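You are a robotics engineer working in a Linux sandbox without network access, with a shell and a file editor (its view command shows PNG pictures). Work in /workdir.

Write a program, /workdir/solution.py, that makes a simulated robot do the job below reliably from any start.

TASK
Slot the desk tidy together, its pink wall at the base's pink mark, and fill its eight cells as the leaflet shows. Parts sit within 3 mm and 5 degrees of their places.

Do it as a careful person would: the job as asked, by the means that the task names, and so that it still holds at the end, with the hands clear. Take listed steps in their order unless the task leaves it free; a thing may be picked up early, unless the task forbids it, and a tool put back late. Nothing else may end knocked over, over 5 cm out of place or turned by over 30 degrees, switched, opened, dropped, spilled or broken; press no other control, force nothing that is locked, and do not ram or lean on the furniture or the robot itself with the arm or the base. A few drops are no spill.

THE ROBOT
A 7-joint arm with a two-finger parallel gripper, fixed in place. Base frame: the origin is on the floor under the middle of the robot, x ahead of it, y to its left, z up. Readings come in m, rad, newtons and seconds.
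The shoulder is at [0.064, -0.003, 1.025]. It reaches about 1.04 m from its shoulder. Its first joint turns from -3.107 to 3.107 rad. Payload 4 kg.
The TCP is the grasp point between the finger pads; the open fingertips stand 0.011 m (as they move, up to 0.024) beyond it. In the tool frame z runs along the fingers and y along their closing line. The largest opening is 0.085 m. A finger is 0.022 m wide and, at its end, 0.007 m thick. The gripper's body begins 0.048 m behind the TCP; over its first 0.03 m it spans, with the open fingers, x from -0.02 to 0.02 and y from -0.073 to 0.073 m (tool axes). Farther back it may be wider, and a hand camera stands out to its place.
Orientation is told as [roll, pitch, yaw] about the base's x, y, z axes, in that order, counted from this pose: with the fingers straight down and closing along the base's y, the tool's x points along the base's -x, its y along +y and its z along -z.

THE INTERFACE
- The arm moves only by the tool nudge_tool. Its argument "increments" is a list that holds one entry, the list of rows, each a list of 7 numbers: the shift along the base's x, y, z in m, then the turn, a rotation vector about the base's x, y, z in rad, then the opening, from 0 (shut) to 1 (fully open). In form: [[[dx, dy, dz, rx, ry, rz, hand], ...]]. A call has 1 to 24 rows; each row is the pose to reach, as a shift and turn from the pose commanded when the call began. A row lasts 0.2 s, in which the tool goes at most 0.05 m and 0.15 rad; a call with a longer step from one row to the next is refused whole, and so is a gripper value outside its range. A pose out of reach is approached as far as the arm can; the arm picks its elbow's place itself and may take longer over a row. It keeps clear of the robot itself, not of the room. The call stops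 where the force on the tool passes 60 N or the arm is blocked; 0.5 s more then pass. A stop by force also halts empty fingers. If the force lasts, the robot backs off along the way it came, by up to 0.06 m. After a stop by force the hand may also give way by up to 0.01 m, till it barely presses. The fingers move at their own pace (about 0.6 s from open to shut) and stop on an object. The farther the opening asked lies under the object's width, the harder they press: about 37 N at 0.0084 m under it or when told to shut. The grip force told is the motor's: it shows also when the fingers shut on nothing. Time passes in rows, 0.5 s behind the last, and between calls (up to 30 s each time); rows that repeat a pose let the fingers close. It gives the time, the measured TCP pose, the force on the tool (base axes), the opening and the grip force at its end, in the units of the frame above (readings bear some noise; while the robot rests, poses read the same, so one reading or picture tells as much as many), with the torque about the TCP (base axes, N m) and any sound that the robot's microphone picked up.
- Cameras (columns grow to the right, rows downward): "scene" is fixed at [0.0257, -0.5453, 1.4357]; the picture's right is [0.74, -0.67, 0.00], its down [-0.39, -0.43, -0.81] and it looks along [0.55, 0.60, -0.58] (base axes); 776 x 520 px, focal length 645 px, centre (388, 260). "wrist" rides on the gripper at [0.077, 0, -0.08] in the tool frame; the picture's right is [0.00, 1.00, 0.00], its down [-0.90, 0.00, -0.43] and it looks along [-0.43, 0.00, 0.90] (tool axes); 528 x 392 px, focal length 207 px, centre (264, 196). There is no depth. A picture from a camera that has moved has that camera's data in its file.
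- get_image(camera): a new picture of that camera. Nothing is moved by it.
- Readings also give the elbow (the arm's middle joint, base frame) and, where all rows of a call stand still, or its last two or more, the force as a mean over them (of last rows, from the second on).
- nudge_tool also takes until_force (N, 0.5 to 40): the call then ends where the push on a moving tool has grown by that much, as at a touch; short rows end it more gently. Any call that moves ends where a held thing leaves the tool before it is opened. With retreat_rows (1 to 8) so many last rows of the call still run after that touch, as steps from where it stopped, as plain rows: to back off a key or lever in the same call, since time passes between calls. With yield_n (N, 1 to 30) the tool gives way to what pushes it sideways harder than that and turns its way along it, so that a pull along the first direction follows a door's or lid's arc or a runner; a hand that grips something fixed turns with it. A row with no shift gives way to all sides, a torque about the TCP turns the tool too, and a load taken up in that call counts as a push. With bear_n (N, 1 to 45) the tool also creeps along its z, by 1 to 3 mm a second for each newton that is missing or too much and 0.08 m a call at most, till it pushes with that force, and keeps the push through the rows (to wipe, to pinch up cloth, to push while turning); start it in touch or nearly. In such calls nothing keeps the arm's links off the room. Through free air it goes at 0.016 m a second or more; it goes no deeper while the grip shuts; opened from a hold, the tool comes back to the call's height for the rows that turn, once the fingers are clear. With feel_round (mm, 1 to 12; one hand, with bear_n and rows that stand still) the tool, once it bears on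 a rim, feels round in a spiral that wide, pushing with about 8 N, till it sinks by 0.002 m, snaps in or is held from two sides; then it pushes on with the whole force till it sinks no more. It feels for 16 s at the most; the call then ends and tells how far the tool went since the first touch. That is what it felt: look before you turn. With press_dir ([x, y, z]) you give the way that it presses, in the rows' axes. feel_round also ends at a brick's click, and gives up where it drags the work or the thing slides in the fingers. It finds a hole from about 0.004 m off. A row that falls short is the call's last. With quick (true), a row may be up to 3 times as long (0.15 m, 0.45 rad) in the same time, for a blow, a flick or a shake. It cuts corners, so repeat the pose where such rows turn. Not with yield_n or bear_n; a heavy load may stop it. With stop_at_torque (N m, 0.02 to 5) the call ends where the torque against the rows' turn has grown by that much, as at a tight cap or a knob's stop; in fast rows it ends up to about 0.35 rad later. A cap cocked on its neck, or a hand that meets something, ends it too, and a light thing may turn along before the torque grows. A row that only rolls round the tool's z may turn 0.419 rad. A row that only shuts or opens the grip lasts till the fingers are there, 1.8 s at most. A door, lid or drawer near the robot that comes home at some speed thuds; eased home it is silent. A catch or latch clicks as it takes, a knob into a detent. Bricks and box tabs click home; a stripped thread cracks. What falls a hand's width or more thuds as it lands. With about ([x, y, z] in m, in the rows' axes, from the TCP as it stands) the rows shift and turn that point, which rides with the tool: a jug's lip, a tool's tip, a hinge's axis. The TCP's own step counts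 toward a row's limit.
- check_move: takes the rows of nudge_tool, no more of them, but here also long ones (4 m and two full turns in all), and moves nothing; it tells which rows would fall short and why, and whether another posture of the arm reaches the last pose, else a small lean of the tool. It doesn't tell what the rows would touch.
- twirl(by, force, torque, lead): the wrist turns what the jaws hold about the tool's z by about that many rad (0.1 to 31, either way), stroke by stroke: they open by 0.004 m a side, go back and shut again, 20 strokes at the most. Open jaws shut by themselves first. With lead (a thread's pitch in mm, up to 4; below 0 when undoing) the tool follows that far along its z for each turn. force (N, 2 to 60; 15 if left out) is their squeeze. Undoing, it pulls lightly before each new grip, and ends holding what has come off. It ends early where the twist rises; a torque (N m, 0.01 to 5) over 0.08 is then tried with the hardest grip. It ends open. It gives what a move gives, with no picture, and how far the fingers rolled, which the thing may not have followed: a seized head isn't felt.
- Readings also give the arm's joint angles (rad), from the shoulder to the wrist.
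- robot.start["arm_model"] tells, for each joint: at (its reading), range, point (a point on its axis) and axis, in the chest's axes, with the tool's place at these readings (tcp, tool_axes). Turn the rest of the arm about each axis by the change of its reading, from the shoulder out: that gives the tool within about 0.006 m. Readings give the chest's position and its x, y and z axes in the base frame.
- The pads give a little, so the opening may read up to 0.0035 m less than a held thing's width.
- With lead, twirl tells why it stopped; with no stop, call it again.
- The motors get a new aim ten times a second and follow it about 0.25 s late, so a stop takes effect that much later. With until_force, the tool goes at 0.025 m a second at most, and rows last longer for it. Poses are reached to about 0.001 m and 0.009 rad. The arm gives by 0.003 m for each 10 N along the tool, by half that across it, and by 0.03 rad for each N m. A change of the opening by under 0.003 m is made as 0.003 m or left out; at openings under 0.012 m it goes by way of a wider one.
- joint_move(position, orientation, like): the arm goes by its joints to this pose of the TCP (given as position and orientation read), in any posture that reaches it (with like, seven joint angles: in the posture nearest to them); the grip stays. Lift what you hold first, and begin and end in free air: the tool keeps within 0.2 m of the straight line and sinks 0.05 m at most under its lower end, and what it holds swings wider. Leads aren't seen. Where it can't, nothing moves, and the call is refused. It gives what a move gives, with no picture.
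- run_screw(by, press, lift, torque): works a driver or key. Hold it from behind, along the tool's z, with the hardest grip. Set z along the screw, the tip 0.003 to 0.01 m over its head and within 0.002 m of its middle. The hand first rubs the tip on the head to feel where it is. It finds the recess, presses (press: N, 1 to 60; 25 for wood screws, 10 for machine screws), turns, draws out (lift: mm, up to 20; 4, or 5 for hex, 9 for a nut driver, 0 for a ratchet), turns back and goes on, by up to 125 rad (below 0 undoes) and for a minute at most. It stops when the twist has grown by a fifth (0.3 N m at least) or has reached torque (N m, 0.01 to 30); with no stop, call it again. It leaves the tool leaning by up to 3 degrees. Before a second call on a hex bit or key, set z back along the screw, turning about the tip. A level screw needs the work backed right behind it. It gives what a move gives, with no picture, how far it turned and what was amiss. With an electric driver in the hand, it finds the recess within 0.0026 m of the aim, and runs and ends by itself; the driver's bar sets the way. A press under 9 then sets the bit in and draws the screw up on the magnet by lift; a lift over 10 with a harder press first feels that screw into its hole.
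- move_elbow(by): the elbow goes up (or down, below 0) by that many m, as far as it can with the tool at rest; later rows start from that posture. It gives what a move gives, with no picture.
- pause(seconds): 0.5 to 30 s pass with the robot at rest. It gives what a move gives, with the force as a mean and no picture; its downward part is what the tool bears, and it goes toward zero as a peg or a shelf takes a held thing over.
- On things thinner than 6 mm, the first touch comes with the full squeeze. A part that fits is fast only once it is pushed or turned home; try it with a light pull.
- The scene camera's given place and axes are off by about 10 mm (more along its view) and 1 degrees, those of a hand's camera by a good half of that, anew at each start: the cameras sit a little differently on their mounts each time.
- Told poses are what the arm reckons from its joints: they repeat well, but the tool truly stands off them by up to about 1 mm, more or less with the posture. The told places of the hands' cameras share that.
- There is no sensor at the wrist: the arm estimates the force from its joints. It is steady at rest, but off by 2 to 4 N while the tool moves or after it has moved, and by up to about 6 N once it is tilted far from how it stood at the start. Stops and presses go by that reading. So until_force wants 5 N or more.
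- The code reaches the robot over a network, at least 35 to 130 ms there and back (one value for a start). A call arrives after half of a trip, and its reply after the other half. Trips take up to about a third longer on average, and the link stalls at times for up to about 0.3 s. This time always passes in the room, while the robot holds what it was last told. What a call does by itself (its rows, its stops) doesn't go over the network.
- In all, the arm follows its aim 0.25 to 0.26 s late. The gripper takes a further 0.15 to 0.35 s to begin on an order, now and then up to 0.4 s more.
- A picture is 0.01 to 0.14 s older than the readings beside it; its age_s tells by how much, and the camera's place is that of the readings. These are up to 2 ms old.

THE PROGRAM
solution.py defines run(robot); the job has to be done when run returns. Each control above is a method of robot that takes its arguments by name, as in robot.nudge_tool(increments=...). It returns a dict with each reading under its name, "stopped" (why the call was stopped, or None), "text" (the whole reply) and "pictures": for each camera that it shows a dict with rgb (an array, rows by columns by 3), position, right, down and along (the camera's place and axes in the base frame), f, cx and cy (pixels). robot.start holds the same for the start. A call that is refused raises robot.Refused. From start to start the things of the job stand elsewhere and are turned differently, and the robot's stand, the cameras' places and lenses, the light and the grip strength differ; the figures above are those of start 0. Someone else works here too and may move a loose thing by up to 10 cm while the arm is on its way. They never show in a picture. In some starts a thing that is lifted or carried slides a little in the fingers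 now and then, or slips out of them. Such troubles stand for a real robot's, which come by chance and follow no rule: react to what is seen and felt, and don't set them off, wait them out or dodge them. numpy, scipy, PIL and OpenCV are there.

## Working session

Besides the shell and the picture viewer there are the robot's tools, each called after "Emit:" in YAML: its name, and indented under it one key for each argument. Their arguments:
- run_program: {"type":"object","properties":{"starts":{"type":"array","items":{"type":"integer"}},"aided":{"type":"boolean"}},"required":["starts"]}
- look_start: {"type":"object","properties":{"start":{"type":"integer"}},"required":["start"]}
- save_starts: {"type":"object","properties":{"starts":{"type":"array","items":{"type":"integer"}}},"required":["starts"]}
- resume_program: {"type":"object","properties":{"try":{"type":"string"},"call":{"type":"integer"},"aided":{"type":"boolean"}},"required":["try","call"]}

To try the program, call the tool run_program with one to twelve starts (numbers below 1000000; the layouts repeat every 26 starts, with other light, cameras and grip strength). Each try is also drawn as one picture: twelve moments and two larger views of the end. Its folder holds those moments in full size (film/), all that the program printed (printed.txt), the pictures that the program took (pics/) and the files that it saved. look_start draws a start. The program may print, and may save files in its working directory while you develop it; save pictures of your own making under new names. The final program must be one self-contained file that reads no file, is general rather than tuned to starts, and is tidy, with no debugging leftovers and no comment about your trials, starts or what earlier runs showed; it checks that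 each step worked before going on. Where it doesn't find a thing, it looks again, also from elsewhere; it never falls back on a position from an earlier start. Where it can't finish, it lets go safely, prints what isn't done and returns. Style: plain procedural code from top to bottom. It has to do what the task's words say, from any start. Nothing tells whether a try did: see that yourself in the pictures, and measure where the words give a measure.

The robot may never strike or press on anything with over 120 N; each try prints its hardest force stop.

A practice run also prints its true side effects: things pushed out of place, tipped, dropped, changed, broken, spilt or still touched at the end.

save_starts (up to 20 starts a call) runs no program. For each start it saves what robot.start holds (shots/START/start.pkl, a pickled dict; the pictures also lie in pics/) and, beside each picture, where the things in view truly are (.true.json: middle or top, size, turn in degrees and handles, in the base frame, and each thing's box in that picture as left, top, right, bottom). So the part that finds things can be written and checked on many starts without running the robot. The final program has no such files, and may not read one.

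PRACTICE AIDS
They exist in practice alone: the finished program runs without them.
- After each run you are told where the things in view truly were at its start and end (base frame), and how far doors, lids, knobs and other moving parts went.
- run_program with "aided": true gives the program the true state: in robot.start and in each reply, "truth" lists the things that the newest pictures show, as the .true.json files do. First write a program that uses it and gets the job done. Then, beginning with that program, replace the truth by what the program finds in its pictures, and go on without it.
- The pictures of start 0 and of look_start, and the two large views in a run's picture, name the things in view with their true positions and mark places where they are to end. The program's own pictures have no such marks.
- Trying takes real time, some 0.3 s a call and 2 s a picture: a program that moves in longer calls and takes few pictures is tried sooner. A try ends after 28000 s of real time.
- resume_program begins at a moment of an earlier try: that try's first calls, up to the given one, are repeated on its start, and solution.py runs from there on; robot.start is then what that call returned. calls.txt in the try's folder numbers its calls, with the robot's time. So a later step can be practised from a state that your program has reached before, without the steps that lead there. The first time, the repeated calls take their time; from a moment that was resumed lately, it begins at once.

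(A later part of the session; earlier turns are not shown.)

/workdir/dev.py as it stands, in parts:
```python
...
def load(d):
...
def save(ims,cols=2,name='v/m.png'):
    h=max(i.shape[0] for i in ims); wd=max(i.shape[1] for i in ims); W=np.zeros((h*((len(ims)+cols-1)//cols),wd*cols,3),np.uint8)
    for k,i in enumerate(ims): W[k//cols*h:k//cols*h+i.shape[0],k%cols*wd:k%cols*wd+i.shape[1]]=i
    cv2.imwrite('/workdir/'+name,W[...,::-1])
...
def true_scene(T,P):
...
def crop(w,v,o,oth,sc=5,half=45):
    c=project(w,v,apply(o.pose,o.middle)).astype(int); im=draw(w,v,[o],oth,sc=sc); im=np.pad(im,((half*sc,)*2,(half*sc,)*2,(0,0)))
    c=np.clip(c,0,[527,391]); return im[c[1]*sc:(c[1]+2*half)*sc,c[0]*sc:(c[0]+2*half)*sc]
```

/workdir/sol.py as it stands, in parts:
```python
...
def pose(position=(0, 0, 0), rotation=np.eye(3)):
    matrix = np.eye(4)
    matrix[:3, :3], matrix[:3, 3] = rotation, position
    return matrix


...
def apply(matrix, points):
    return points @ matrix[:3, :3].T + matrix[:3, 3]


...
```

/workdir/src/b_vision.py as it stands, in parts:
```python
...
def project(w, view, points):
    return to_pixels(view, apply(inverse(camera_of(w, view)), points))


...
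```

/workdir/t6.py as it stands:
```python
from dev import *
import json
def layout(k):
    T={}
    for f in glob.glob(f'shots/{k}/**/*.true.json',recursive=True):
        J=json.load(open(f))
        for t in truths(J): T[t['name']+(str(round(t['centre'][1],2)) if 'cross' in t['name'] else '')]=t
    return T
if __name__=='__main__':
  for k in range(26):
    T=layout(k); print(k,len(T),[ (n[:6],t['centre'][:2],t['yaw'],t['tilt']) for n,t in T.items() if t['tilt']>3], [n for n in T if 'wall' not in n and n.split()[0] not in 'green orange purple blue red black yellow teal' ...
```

```bash
cd /workdir; cat src/c_plan.py src/e_steps.py dev.py
```

```text
# ---------------------------------------------------------------- planning grips

SHOULDER, UPPER_ARM, FOREARM, WRIST = np.array([0.06, 0, 1.025]), 0.4208, 0.3143, 0.31
LONGEST_SPAN = 0.728
TALLEST = 0.115


def wrist_of(tool):
    return tool[:3, 3] - WRIST * tool[:3, 2] - SHOULDER


def to_numbers(tool):
    """Position, swing from upright, and the spin counted so that it never passes the last joint's stop."""
    swing = unit(np.cross((0, 0, -1), tool[:3, 2])) * np.radians(tilt(-tool[:3, 2]))
    spin, bearing = heading(Rotation.from_rotvec(-swing).apply(tool[:3, 0])), heading(wrist_of(tool))
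    return np.r_[tool[:3, 3], swing[:2], np.radians(bearing + (spin - bearing + 180) % 360 - 180)]


def from_numbers(numbers):
    return twist(np.r_[numbers[:5], 0]) @ tool_pose((0, 0, 0), np.degrees(numbers[5]))


def strain(tool):
    """How awkward the pose is for the arm with its elbow up; infinite if out of reach."""
    wrist = wrist_of(tool)
    span = np.linalg.norm(wrist)
    if not 0.275 < span <= LONGEST_SPAN or wrist[0] < 0.1:
        return np.inf
    across = unit(np.cross((0, 0, 1), wrist))
    dip = np.arccos((FOREARM ** 2 + span ** 2 - UPPER_ARM ** 2) / (2 * FOREARM * span))
    forearm = unit(wrist) * np.cos(dip) + np.cross(across, unit(wrist)) * np.sin(dip)
    bend = np.degrees(np.arccos(forearm @ tool[:3, 2]))
    hinge = unit(np.cross(forearm, tool[:3, 2]))
    roll = abs(np.degrees(np.arctan2(hinge @ tool[:3, 0], -hinge @ tool[:3, 1])))
    spin = abs(np.degrees(to_numbers(tool)[5]) - heading(wrist))
    if not 18 < bend < 110 or max(roll, spin) > 150 or hinge @ across < -0.55:
        return np.inf
    return (roll / 150) ** 2 + ramp(span, 0.7, LONGEST_SPAN) + ramp(span, 0.32, 0.275) + ramp(bend, 30, 18)


def drawn_in(tool):
    """The pose, shifted towards the robot if the arm is too short for it."""
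    wrist = wrist_of(tool)
    excess = np.linalg.norm(wrist[:2]) - np.sqrt(LONGEST_SPAN ** 2 - wrist[2] ** 2) + 1e-6
    return shift(*(-max(excess, 0) * unit(wrist[:2])), 0) @ tool


def ceiling(w):
    """The height above which the hand and its load pass over everything."""
    tops = [apply(one.pose, one.corners)[:, 2].max() for one in w.things if one.placed]
    return max([w.mat + TALLEST] + tops) + 0.014


def lowest(tool, load):
    """The lowest point of the hand and of the load, which is given in the tool's frame."""
    return apply(tool, np.vstack([hand_points(0.02), load]))[:, 2].min()


def raised(w, tool, load=np.zeros((0, 3))):
    return drawn_in(shift(0, 0, max(0, ceiling(w) - lowest(tool, load))) @ tool)


def standing(one):
    return tilt(one.pose[:3, 2]) < 30


def turns_of(one):
    """The turns about its upright that leave the thing looking the same."""
    return [turn('z', a) for a in range(0, 360, {'tube': 5, 'box': 90, 'long': 180, 'cross': 360}[one.kind])]


def level(one):
    """Rolls the model of a lying tube about its axis so that its y is level."""
    if one.kind == 'tube' and not standing(one):
        one.pose = one.pose @ turn('z', heading(one.pose[2, :2]))


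def grips_of(one, to_stand):
    """Ways to hold the thing: a cost and the tool's pose in the thing's frame."""
    if one.kind == 'long':
        return [((x / 24) ** 2 + lean / 40, tool_pose((x * MM, 0, one.top - 3 * MM), 0, lean))
                for x in (0, -24, 24, -48) for lean in (0, 15, 30, 40, 50)]
    if one.kind == 'cross':
        return [(abs(x - 20) / 40 + lean / 20, tool_pose((x * MM, 0, (51 + x / 4) * MM), spin, lean))
                for x in (18, 21, 24, 27, -24) for spin in (0, 180) for lean in (0, 10, 17, 24, 30)]
    tip = make_hand(one.width).tip
    if standing(one):
        return [((32 - depth) / 12 + abs(lean) / 12,
                 tool_pose((0, 0, one.body - (depth - 8) * MM), 0, lean) @ shift(0, 0, 8 * MM - tip))
                for depth in (32, 27, 22, 18, 15) for lean in (0, 12, -12, 24, -24)]
    leans = (-45, -55, -37) if to_stand else (90, -90, 105, -105, 75, -75, 120, -120)
    return [(k / 4 + (14 - depth) / 6 + abs(share - 0.6) * 3,
             tool_pose((0, 0, share * one.body), 0, lean) @ shift(0, 0, depth * MM - tip))
            for k, lean in enumerate(leans) for depth in (13, 9, 6) for share in (0.5, 0.65, 0.8)]


def wide_opening(one):
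    return round(one.width + 0.02, 3)


def slight_opening(one):
    return round(one.width + (0.005 if one.width > 0.01 else 0.01), 3)


def obstacles_for(w, *without):
    return [one for one in w.things if one.pose is not None and not any(one is o for o in without)] + w.scenery


def best_station(w, one, poses, grip, opening, obstacles, wanted):
    """Of some poses of the thing, each with a cost, the one at which this grip is best: (cost, pose)."""
    best, load = (np.inf, None), apply(inverse(grip), one.corners)
    usable = [(cost + strain(p @ grip), p) for cost, p in poses if abs((p @ grip)[2, 1]) < 0.3 and (p @ grip)[2, 2] < -0.45]
    for cost, p in sorted(usable, key=lambda u: u[0]):
        if cost >= best[0]:
            break
        gap = clearance(w, apply(p @ grip, hand_points(opening)), obstacles)
        if gap > 0.3 * wanted:
            cost += 4 * ramp(gap, wanted, 0.3 * wanted) ** 2 + strain(shift(0, 0, 0.04) @ p @ grip) / 2
            cost += strain(raised(w, p @ grip, load)) / 2
            best = min(best, (cost, p), key=lambda b: b[0])
    return best


def plan(w, one, goals, seating, without=()):
    """The best way to take the thing to one of the goals: where it is, the grip and where it goes; or None."""
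    level(one)
    obstacles, best = obstacles_for(w, one, *without), (np.inf, None)
    starts = [(0, one.pose @ t) for t in turns_of(one)]
    for cost, grip in sorted(grips_of(one, tilt(goals[0][1][:3, 2]) < 30), key=lambda g: g[0]):
        if cost >= best[0]:
            break
        effort, start = best_station(w, one, starts, grip, wide_opening(one), obstacles, 0.009)
        if cost + effort < best[0]:
            more, goal = best_station(w, one, goals, grip, slight_opening(one) if seating else wide_opening(one),
                                      obstacles, 0.005 if seating else 0.025)
            best = min(best, (cost + effort + more, (start, grip, goal)), key=lambda b: b[0])
    return best[1]


def seats_of(w, one):
    return [(0, w.base.pose @ one.seat @ t) for t in turns_of(one)]


def free_spots(w, one, room):
    """Bare places on the mat, each with a cost: far from other things, the walls still to be lifted above all."""
    outline_, found = w.scenery[0], []
    low, high = outline_.corners.min(0) + room, outline_.corners.max(0) - room
    others = [o for o in obstacles_for(w, one) if o is not outline_]
    for x, y in itertools.product(np.arange(low[0], high[0], 0.015), np.arange(low[1], high[1], 0.015)):
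        spot = apply(outline_.pose, np.array([x, y, 0]))
        gaps = [(apply(inverse(o.pose), spot + [0, 0, 0.012]) @ o.hull[:, :3].T + o.hull[:, 3]).max()
                - (0.04 if o.kind in ('long', 'cross') and not o.placed else 0) for o in others]
        if min(gaps) > room:
            found.append((2 * ramp(min(gaps), room + 0.05, room) + 2 * np.linalg.norm(spot - one.pose[:3, 3]), spot))
    spots = []
    for cost, spot in sorted(found, key=lambda f: f[0]):
        if len(spots) < 12 and all(np.linalg.norm(spot - s) > 0.04 for _, s in spots):
            spots.append((cost, spot))
    return spots


def plan_stand(w, one, without=()):
    """A plan to set an item upright on the bare mat."""
    goals = [(cost, pose(spot) @ turn('z', a)) for cost, spot in free_spots(w, one, 0.04) for a in range(0, 360, 30)]
    return plan(w, one, goals, False, without) if goals else None


def plan_lay(w, one, without=()):
    """A plan to lay an item where it can be taken to be set upright."""
    here, goals = one.pose, []
    for cost, spot in free_spots(w, one, 0.05):
        for a in range(0, 360, 30):
            one.pose = pose(spot) @ turn('z', a) @ shift(-one.top / 2, 0, one.width / 2) @ turn('y', 90)
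            if clearance(w, apply(one.pose, one.corners) + [0, 0, 0.02], obstacles_for(w, one)) < 0.015:
                continue
            ways = [(0, one.pose @ turn('z', b)) for b in (0, 180)]
            effort = best_station(w, one, ways, grips_of(one, True)[4][1], wide_opening(one),
                                  [o for o in obstacles_for(w, one) if o.kind != 'mat'], 0.012)[0]
            goals += [(cost + effort, p) for _, p in ways if effort < np.inf]
    one.pose = here
    return plan(w, one, goals, False, without) if goals else None


def plan_step(w, one, without=()):
    """The next move that brings the thing nearer to its seat, and whether that move seats it."""
    way = plan(w, one, seats_of(w, one), True, without) if standing(one) else None
    if way or one.kind in ('long', 'cross'):
        return way, True
    if standing(one):
        return plan_stand(w, one, without), False
    return plan_stand(w, one, without) or plan_lay(w, one, without), False


def in_the_way(w, one):
    """The loose item that keeps the hand from the thing."""
    loose = [o for o in obstacles_for(w, one) if o.kind in ('box', 'tube') and not o.placed]
    loose.sort(key=lambda o: -np.inf if o.pose is None else clearance(w, apply(o.pose, o.middle)[None], [one])
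               + 0.1 * np.linalg.norm(o.pose[:3, 3] - one.pose[:3, 3]))
    for other in loose[:3]:
        if plan_step(w, one, [other])[0]:
            return other
    return loose[0] if loose else None


# ---------------------------------------------------------------- the job

def make_parts():
    """All parts in the leaflet's order, each with its seat in the base's frame."""
    parts = []
    for colour, height, x in (('teal', 64, 48), ('yellow', 52, 0), ('pink', 40, -48)):
        parts.append(make_long_wall(colour, height))
        parts[-1].seat = shift(x * MM, 0, 0) @ turn('z', 90)
    for number, y in enumerate((0, 96, -96, 48, -48)):
        parts.append(make_cross_wall(number + 1))
        parts[-1].seat = shift(0, y * MM, 0)
    items = {one.colour: one for one in make_items()}
    for colour, x, y in (('green', 24, 72), ('orange', 24, 24), ('purple', 24, -24), ('blue', 24, -72),
                         ('black', -24, 24), ('red', -24, 72), ('yellow', -24, -24), ('teal', -24, -72)):
        parts.append(items[colour])
        parts[-1].seat = shift(x * MM, y * MM, 0)
    return parts


def make_scenery(w, middle, depth, length):
    """The mat, the racks, and a slope that keeps the hand off what stands behind the mat."""
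    mat = thing('mat', 'mat', 'wood', [block('wood', (-depth / 2, depth / 2), (-length / 2, length / 2), (-6, 0))])
    slope = thing('slope', 'slope', 'wood', [piece('wood', [(depth / 2 + x, y, z) for y in (-900, 900)
                                                            for x, z in ((0, 0), (400, 0), (400, 500))])])
    mat.pose = slope.pose = middle
    scenery = [mat, slope]
    for one in w.things:
        if one.kind in ('long', 'cross'):
            scenery.append(thing('rack', 'rack', 'wood', [block('wood', (-45, 45), (-14, 14), (0, 16))]))
            scenery[-1].pose = shift(*one.pose[:2, 3], w.mat) @ turn('z', heading(one.pose[:, 0]))
    return scenery
import pickle,glob,time,sys,os
import numpy as np,cv2
np.set_printoptions(suppress=True,precision=2,linewidth=190)
SRC=''.join(open(f).read() for f in sorted(glob.glob('/workdir/src/*.py')))
open('/workdir/sol.py','w').write(SRC)
from sol import *
def truths(t): return t['things'] if isinstance(t,dict) else t
def load(d):
    L=pickle.load(open(d+'/log.pkl','rb'))
    V=[make_view(p,r['grip_width']) for c,p,r,t in L if c=='wrist']
    off=np.mean([v.told[:3,3]-l[2]['position'] for v,l in zip(V,[l for l in L if l[0]=='wrist'])],0)
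    w=SimpleNamespace(offset=off,mount=MOUNT.copy(),balance=np.ones(3))
    T={}
    for l in L:
        for t in truths(l[3]): T[t['name']+(str(round(t['centre'][1],2)) if 'cross' in t['name'] else '')]=t
    return w,V,T
def draw(w,view,group,others=[],sc=2,span=2):
    im=np.clip(shade(w,view,'rgb'),0,255).astype(np.uint8); im=cv2.resize(im,None,fx=sc,fy=sc,interpolation=cv2.INTER_CUBIC)
    fr=cv2.resize(shade(w,view,'free'),None,fx=sc,fy=sc); im[(fr>0.2)&(fr<0.8)]=(255,255,0)
    for g in group:
        P,px,n,c=outline(w,view,[g],[o for o in group+others if o is not g])
        if not len(P): continue
        o,s=find_edges(w,view,px,n,c,span)
        for q,oo,ss in zip(px,o,s):
            cv2.circle(im,tuple(np.round((q+.5)*sc-.5).astype(int).tolist()),1 if sc>2 else 0,(0,255,255) if ss>0.35 and abs(oo)<1 else (255,0,0),-1)
    return im
def save(ims,cols=2,name='v/m.png'):
    h=max(i.shape[0] for i in ims); wd=max(i.shape[1] for i in ims); W=np.zeros((h*((len(ims)+cols-1)//cols),wd*cols,3),np.uint8)
    for k,i in enumerate(ims): W[k//cols*h:k//cols*h+i.shape[0],k%cols*wd:k%cols*wd+i.shape[1]]=i
    cv2.imwrite('/workdir/'+name,W[...,::-1])
kit=make_items
def true_scene(T,P):
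    S=[]; b=make_base(); b.pose=P; S.append(b)
    for c,h in (('pink',40),('yellow',52),('teal',64)):
        t=T[f'long {c} wall']; o=make_long_wall(c,h); o.pose=shift(*t['centre'][:2],0.755)@turn('z',90); S.append(o)
    for k,(n,t) in enumerate([(n,t) for n,t in T.items() if 'cross' in n]):
        o=make_cross_wall(k); o.pose=shift(*t['centre'][:2],0.746); S.append(o)
    for o in kit():
        t=[t for n,t in T.items() if n.split()[0]==o.colour and 'wall' not in n][0]; o.true=t
        if t['foot_top_z'][1]-t['foot_top_z'][0]<0.05:
            o.lying=True; o.pose=shift(*t['centre'])@turn('z',(t['yaw']+180 if o.kind=='box' else 180+(t['yaw']%180-90)))@turn('y',90)@shift(0,0,-o.top/2)
        else: o.lying=False; o.pose=shift(*t['centre'])@turn('z',t['yaw'])@shift(0,0,-o.top/2)
        S.append(o)
    return S

def crop(w,v,o,oth,sc=5,half=45):
    c=project(w,v,apply(o.pose,o.middle)).astype(int); im=draw(w,v,[o],oth,sc=sc); im=np.pad(im,((half*sc,)*2,(half*sc,)*2,(0,0)))
    c=np.clip(c,0,[527,391]); return im[c[1]*sc:(c[1]+2*half)*sc,c[0]*sc:(c[0]+2*half)*sc]
```

View /workdir/start0/pics/000_scene.png

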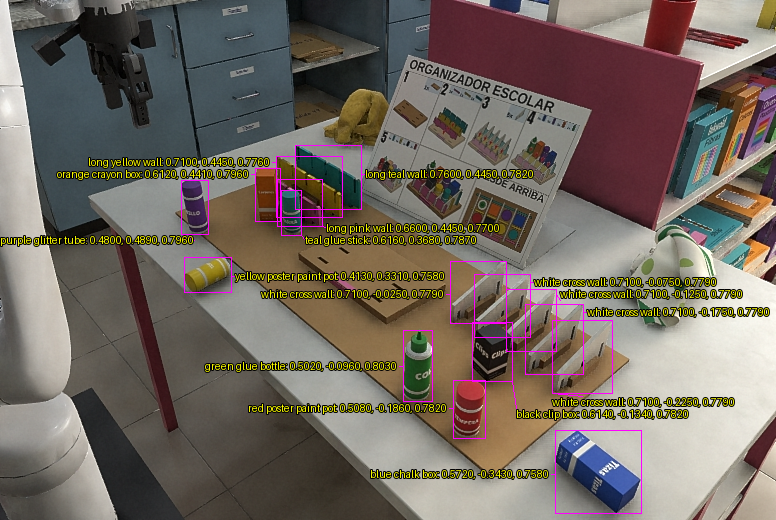

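```bash
cd /workdir; cat t1.py; echo ------; cat t4.py; echo ------; cat t8.py; echo -----; cat exp_lib.py; echo ----; cat solution.py | tail -50; cat runs/013_start0/calls.txt | head -30
```

```text
from dev import *
C={}
for d in sorted(glob.glob('runs/011_*')):
    w,V,T=load(d); base=make_base(); t0=time.time()
    pk=T['long pink wall']['centre']; b=np.array([pk[0]-0.025,pk[1]-0.285,0.761])
    f=find_base(w,V[:1],base,0.761); t1=time.time()-t0
    print(d[-3:],round(f,2),(base.pose[:3,3]-b)*1000,round(heading(base.pose[:,0]),2),round(t1,1))
    base.pose=shift(*base.pose[:2,3],0.761)@turn('z',heading(base.pose[:,0]))
    balance_colours(w,V[:1],base)
    for n in range(2,7):
        f=calibrate(w,V[:n],base,(12,8,4,3,2))
    balance_colours(w,V[:6],base); f=calibrate(w,V[:11],base,(4,3,2,2))
    print('   ',round(f,2),(base.pose[:3,3]-b)*1000,round(heading(base.pose[:,0]),2),untwist(inverse(MOUNT)@w.mount)*1000,round(time.time()-t0,1))
    balance_colours(w,V[:6],base); P=base.pose; E=[]
    for v in V[:6]:
        base.pose=P; f=fit(w,[v],[base],[],slack_of(5,5,5,yaw=3),(2,2)); E.append(np.r_[untwist(inverse(P)@base.pose)[[0,1,2,5]]*1000,f])
    base.pose=P; print('   ',*E)
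    C[d]=(w,P)
pickle.dump(C,open('cal.pkl','wb'))
save([draw(w,v,[base],sc=2) for v in V[:4]])
------
from dev import *
C=pickle.load(open('cal.pkl','rb')); ims=[]
for d in sorted(glob.glob('runs/011_*')):
    _,V,T=load(d); w,P=C[d]; S=true_scene(T,P); w.table=0.74; w.mat=0.746
    U=[V[0]]+V[6:11]; known=[S[0]]; t0=time.time(); line=[]
    for o in S[1:5]+S[9:]:
        tp=o.pose; R=search(w,U,o,known,8 if o.kind=='cross' else 3)
        if o.kind=='cross':
            print("   cross",[(round(float(f),2),*(p[:2,3]*1000).round(1).tolist(),round(heading(p[:,0]))) for f,p in R[:8]]); o.pose=tp; known+=S[4:9]; continue
        if not R: line.append((o.name,'NONE')); continue
        o.pose=R[0][1]; known.append(o)
        e=(apply(o.pose,o.middle)-apply(tp,o.middle))*1000
        nxt=[f for f,p in R[1:] if np.linalg.norm(apply(p,o.middle)-apply(o.pose,o.middle))>0.006 or p[:3,2]@o.pose[:3,2]<0.9]
        line.append(f"{o.name[:8]}{'L' if getattr(o,'lying',0) else ''} {R[0][0]:.2f}/{max(nxt,default=0):.2f} e{np.abs(e).max():.1f} t{tilt(o.pose[:3,2]):.0f}")
    print(d[-3:],round(time.time()-t0),' | '.join(map(str,line)))
------
from dev import *
from t6 import layout
def world(k):
    T=layout(k); pk=T['long pink wall']['centre']; bx,by=pk[0]-0.025,pk[1]-0.285
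    w=SimpleNamespace(table=0.74,mat=0.746); w.base=make_base(); w.base.pose=shift(bx,by,0.761); w.base.placed=True
    P=make_parts(); w.things=[w.base]+P
    for o in P:
        if o.kind=='long': o.pose=shift(*T[f'long {o.colour} wall']['centre'][:2],0.755)@turn('z',90)
        elif o.kind=='cross': o.pose=shift(bx+0.075,by-0.135-0.05*int(o.name[-1]),0.746)
        else:
            t=[t for n,t in T.items() if n.split()[0]==o.colour and 'wall' not in n][0]
            if t['tilt']>45:
                want=180 if t['centre'][0]<0.5 else -90
                a=want+(t['yaw']-want+45)%90-45
                o.pose=shift(*t['centre'])@turn('z',a)@turn('y',90)@shift(0,0,-o.top/2)
            else: o.pose=shift(*t['centre'])@turn('y',-t['tilt'])@turn('z',t['yaw'])@shift(0,0,-o.top/2)
    w.scenery=make_scenery(w,shift(bx,by,0.746),318,836)
    return w,P
def desc(w,o,way,seat):
    s,g,e=way; ob=obstacles_for(w,o)
    a=clearance(w,apply(s@g,hand_points(wide_opening(o))),ob); b=clearance(w,apply(e@g,hand_points(slight_opening(o) if seat else wide_opening(o))),ob)
    n=to_numbers(s@g); m=to_numbers(e@g)
    return f"{o.name[:6] if o.kind!='cross' else 'X'}{'' if seat else '>>'}[{g[0,3]*1000:.0f},{(o.top-g[2,3])*1000:.0f},L{tilt(-g[:3,2]):.0f} s{np.degrees(n[5]):.0f}/{np.degrees(m[5]):.0f} c{a*1000:.0f}/{b*1000:.1f}]"
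if __name__=='__main__':
  for k in map(int,sys.argv[1:]):
    w,P=world(k); t0=time.time(); line=[]
    for o in P:
        for it in range(6):
            way,seat=plan_step(w,o); m=o
            if not way:
                m=in_the_way(w,o); seat=False; way=plan_stand(w,m) or plan_lay(w,m); line.append('BLOCK')
                if not way: line.append('FAIL '+o.name); break
            if not seat or k==0 or o.kind=='long' or it>0: line.append(desc(w,m,way,seat)+('' if seat else str((way[2][:2,3]-w.base.pose[:2,3]).round(2).tolist())))
            m.pose=way[2]
            if seat: o.placed=True; break
        else: line.append('LOOP')
        o.pose=w.base.pose@o.seat
    print(k,round(time.time()-t0),' '.join(line),flush=True)
-----
import numpy as np, pickle, time
from scipy.spatial.transform import Rotation as Rot
R0=np.diag([-1.,1,-1])
np.set_printoptions(suppress=True,precision=4,linewidth=170)
def Rof(rpy): return Rot.from_euler('xyz',rpy).as_matrix()@R0
def tool(yaw,lean=0,side=0): return Rot.from_euler('z',yaw,degrees=True).as_matrix()@Rot.from_euler('yx',[lean,side],degrees=True).as_matrix()@R0
class A:
    def __init__(s,robot):
        s.robot=robot; s.r=robot.start; s.hand=float(np.clip(s.r['grip_width']/0.085,0,1)) if s.r['grasp_force']<5 else 0.; s.log=[]
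    @property
    def p(s): return np.array(s.r['position'])
    @property
    def R(s): return Rof(s.r['orientation'])
    def show(s,tag):
        r=s.r; print(tag,r['position'],r['orientation'],'F',r['contact_force'],'T',r['ft_torque'],'w',r['grip_width'],r['grasp_force'],'t',r['clock'],r['stopped'],[l for l in r['text'].split('\n') if l.split(':')[0] not in r and not l.startswith('joints allow')])
    def rows(s,rows,tag='rows',**kw):
        s.r=s.robot.nudge_tool(increments=[[[float(x) for x in r] for r in rows]],**kw); s.show(tag)
    def rel(s,d,rv=(0,0,0),hand=None,step=0.04,hold=0,tag='rel',**kw):
        if hand is not None: s.hand=hand
        d=np.array(d,float);rv=np.array(rv,float)
        n=int(max(1,np.ceil(np.linalg.norm(d)/step),np.ceil(np.linalg.norm(rv)/0.14)))
        rows=[[*(d*k/n),*(rv*k/n),s.hand] for k in range(1,n+1)]; rows+=[rows[-1]]*min(hold,24-n)
        s.rows(rows,tag,**kw)
    def go(s,p,R=None,fine=0,**kw):
        R=s.R if R is None else R
        for i in range(1+fine):
            s.rel(np.array(p)-s.p,Rot.from_matrix(R@s.R.T).as_rotvec(),tag='go' if i==0 else ' fine',**kw)
    def grip(s,h): s.rel([0,0,0],hand=h,hold=3,tag='grip')
    def pic(s,c='wrist'):
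        r=s.robot.get_image(camera=c); s.log.append((c,r['pictures'][c],dict((k,v) for k,v in s.r.items() if k!='pictures'),r.get('truth')))
        s.truth=r.get('truth'); return r
    def tr(s,*names):
        T=s.truth['things'] if isinstance(s.truth,dict) else s.truth
        for t in T:
            if any(n in t['name'] for n in names): print('   TRUE',t['name'],t['centre'],t['yaw'],t['tilt'],t['foot_top_z'])
    def save(s): pickle.dump(s.log,open('log.pkl','wb'))
OUT=[]
def out(*a): OUT.append(' '.join(str(x) for x in a)); open('o.txt','w').write('\n'.join(OUT))
def things(a,name):
    T=a.r['truth']; T=T['things'] if isinstance(T,dict) else T
    return [(t['centre'],t['yaw'],t['tilt'],t['foot_top_z']) for t in T if name in t['name']]
def err(a,p,R): return np.round((a.p-p)*1000,1),np.round(Rot.from_matrix(a.R@R.T).as_rotvec()*1000)
def extra(a): return [l for l in a.r['text'].split('\n') if l.split(':')[0] not in a.r and not l.startswith('joints allow')]
----
        s.robot=robot; s.r=robot.start; s.hand=float(np.clip(s.r['grip_width']/0.085,0,1)) if s.r['grasp_force']<5 else 0.; s.log=[]
    @property
    def p(s): return np.array(s.r['position'])
    @property
    def R(s): return Rof(s.r['orientation'])
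    def show(s,tag):
        r=s.r; print(tag,r['position'],r['orientation'],'F',r['contact_force'],'T',r['ft_torque'],'w',r['grip_width'],r['grasp_force'],'t',r['clock'],r['stopped'],[l for l in r['text'].split('\n') if l.split(':')[0] not in r and not l.startswith('joints allow')])
    def rows(s,rows,tag='rows',**kw):
        s.r=s.robot.nudge_tool(increments=[[[float(x) for x in r] for r in rows]],**kw); s.show(tag)
    def rel(s,d,rv=(0,0,0),hand=None,step=0.04,hold=0,tag='rel',**kw):
        if hand is not None: s.hand=hand
        d=np.array(d,float);rv=np.array(rv,float)
        n=int(max(1,np.ceil(np.linalg.norm(d)/step),np.ceil(np.linalg.norm(rv)/0.14)))
        rows=[[*(d*k/n),*(rv*k/n),s.hand] for k in range(1,n+1)]; rows+=[rows[-1]]*min(hold,24-n)
        s.rows(rows,tag,**kw)
    def go(s,p,R=None,fine=0,**kw):
        R=s.R if R is None else R
        for i in range(1+fine):
            s.rel(np.array(p)-s.p,Rot.from_matrix(R@s.R.T).as_rotvec(),tag='go' if i==0 else ' fine',**kw)
    def grip(s,h): s.rel([0,0,0],hand=h,hold=3,tag='grip')
    def pic(s,c='wrist'):
        r=s.robot.get_image(camera=c); s.log.append((c,r['pictures'][c],dict((k,v) for k,v in s.r.items() if k!='pictures'),r.get('truth')))
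        s.truth=r.get('truth'); return r
    def tr(s,*names):
        T=s.truth['things'] if isinstance(s.truth,dict) else s.truth
        for t in T:
            if any(n in t['name'] for n in names): print('   TRUE',t['name'],t['centre'],t['yaw'],t['tilt'],t['foot_top_z'])
    def save(s): pickle.dump(s.log,open('log.pkl','wb'))
OUT=[]
def out(*a): OUT.append(' '.join(str(x) for x in a)); open('o.txt','w').write('\n'.join(OUT))
def things(a,name):
    T=a.r['truth']; T=T['things'] if isinstance(T,dict) else T
    return [(t['centre'],t['yaw'],t['tilt'],t['foot_top_z']) for t in T if name in t['name']]
def err(a,p,R): return np.round((a.p-p)*1000,1),np.round(Rot.from_matrix(a.R@R.T).as_rotvec()*1000)
def extra(a): return [l for l in a.r['text'].split('\n') if l.split(':')[0] not in a.r and not l.startswith('joints allow')]
def run(robot):
    a=A(robot); a.show=lambda t:None
    a.r=robot.joint_move(position=[0.52,0.1,1.08],orientation=[0,0,np.pi],like=[0.2,0.5,0,1.3,0,1.3,0])
    for h in (0.2,0.35,0.5,0.7): a.grip(h); out(h,a.r['grip_width'])
    a.grip(0.5); hw=a.r['grip_width']/2; tip=np.sqrt(0.0575**2-(hw-0.0057)**2)-0.033
    for yaw in (270,225):
        a.go([0.33,0.14,0.85],tool(yaw))
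        for d in (3,6,9,13,18,24,30,36,42,48):
            z=0.74-d/1000+tip
            a.go([0.33,0.14,z],tool(yaw),hold=1); f0=np.array(a.r['contact_force'])
            a.rel([0.06,0,0],step=0.003,until_force=6)
            out(yaw,d,a.r['position'],np.round(np.array(a.r['contact_force'])-f0,1),a.r['grip_width'],a.r['orientation'],bool(a.r['stopped']))
            if d==3: out(a.r['stopped'],extra(a))
            a.rel([-0.02,0,0])
    print(' '*3000)
1 7.8 s joint_move
2 10.0 s nudge_tool
3 11.8 s nudge_tool
4 13.7 s nudge_tool
5 15.4 s nudge_tool
6 17.3 s nudge_tool
7 20.2 s nudge_tool
8 21.7 s nudge_tool
9 24.3 s nudge_tool
10 25.1 s nudge_tool
11 26.1 s nudge_tool
12 28.9 s nudge_tool
13 29.7 s nudge_tool
14 30.8 s nudge_tool
15 32.6 s nudge_tool
16 33.4 s nudge_tool
17 34.4 s nudge_tool
18 35.9 s nudge_tool
19 36.9 s nudge_tool
20 37.9 s nudge_tool
21 39.5 s nudge_tool
22 40.3 s nudge_tool
23 41.3 s nudge_tool
24 42.9 s nudge_tool
25 43.8 s nudge_tool
26 44.8 s nudge_tool
27 46.4 s nudge_tool
28 47.1 s nudge_tool
29 48.2 s nudge_tool
30 49.7 s nudge_tool
```

```bash
cd /workdir; python -c "
import cv2
im=cv2.imread('shots/3/pics/000_scene.png') if __import__('os').path.exists('shots/3/pics/000_scene.png') else None
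print(im is None)
"; ls shots/3 shots/3/pics runs/011_start104/pics | head -40; ls v
```

```text
False
runs/011_start104/pics:
000_scene.json
000_scene.png
000_wrist.json
000_wrist.png
003_wrist.json
003_wrist.png
005_wrist.json
005_wrist.png
007_wrist.json
007_wrist.png
010_wrist.json
010_wrist.png
012_wrist.json
012_wrist.png
015_wrist.json
015_wrist.png
017_wrist.json
017_wrist.png
019_wrist.json
019_wrist.png
022_wrist.json
022_wrist.png
024_wrist.json
024_wrist.png
026_wrist.json
026_wrist.png
029_wrist.json
029_wrist.png
031_wrist.json
031_wrist.png
035_wrist.json
035_wrist.png
038_wrist.json
038_wrist.png
040_wrist.json
040_wrist.png

shots/3:
pics
a.png
g0.png
g1.png
g2.png
g3.png
g4.png
m.png
```

```bash
cd /workdir; cat > q1.py <<'E'
from dev import *
C=pickle.load(open('cal.pkl','rb')); ims=[]
for d in sorted(glob.glob('runs/011_*'))[:4]:
    _,V,T=load(d); w,P=C[d]; S=true_scene(T,P)
    for k in (2,5):
      v=V[k]
      o=max(S[4:9],key=lambda o:o.pose[1,3])
      c=project(w,v,apply(o.pose,o.middle))
      if 0<c[0]<528 and 0<c[1]<392: ims.append(crop(w,v,o,[s for s in S if s is not o],sc=4,half=65))
save(ims[:4],2)
E
python q1.py
```

```text
(no output)
```

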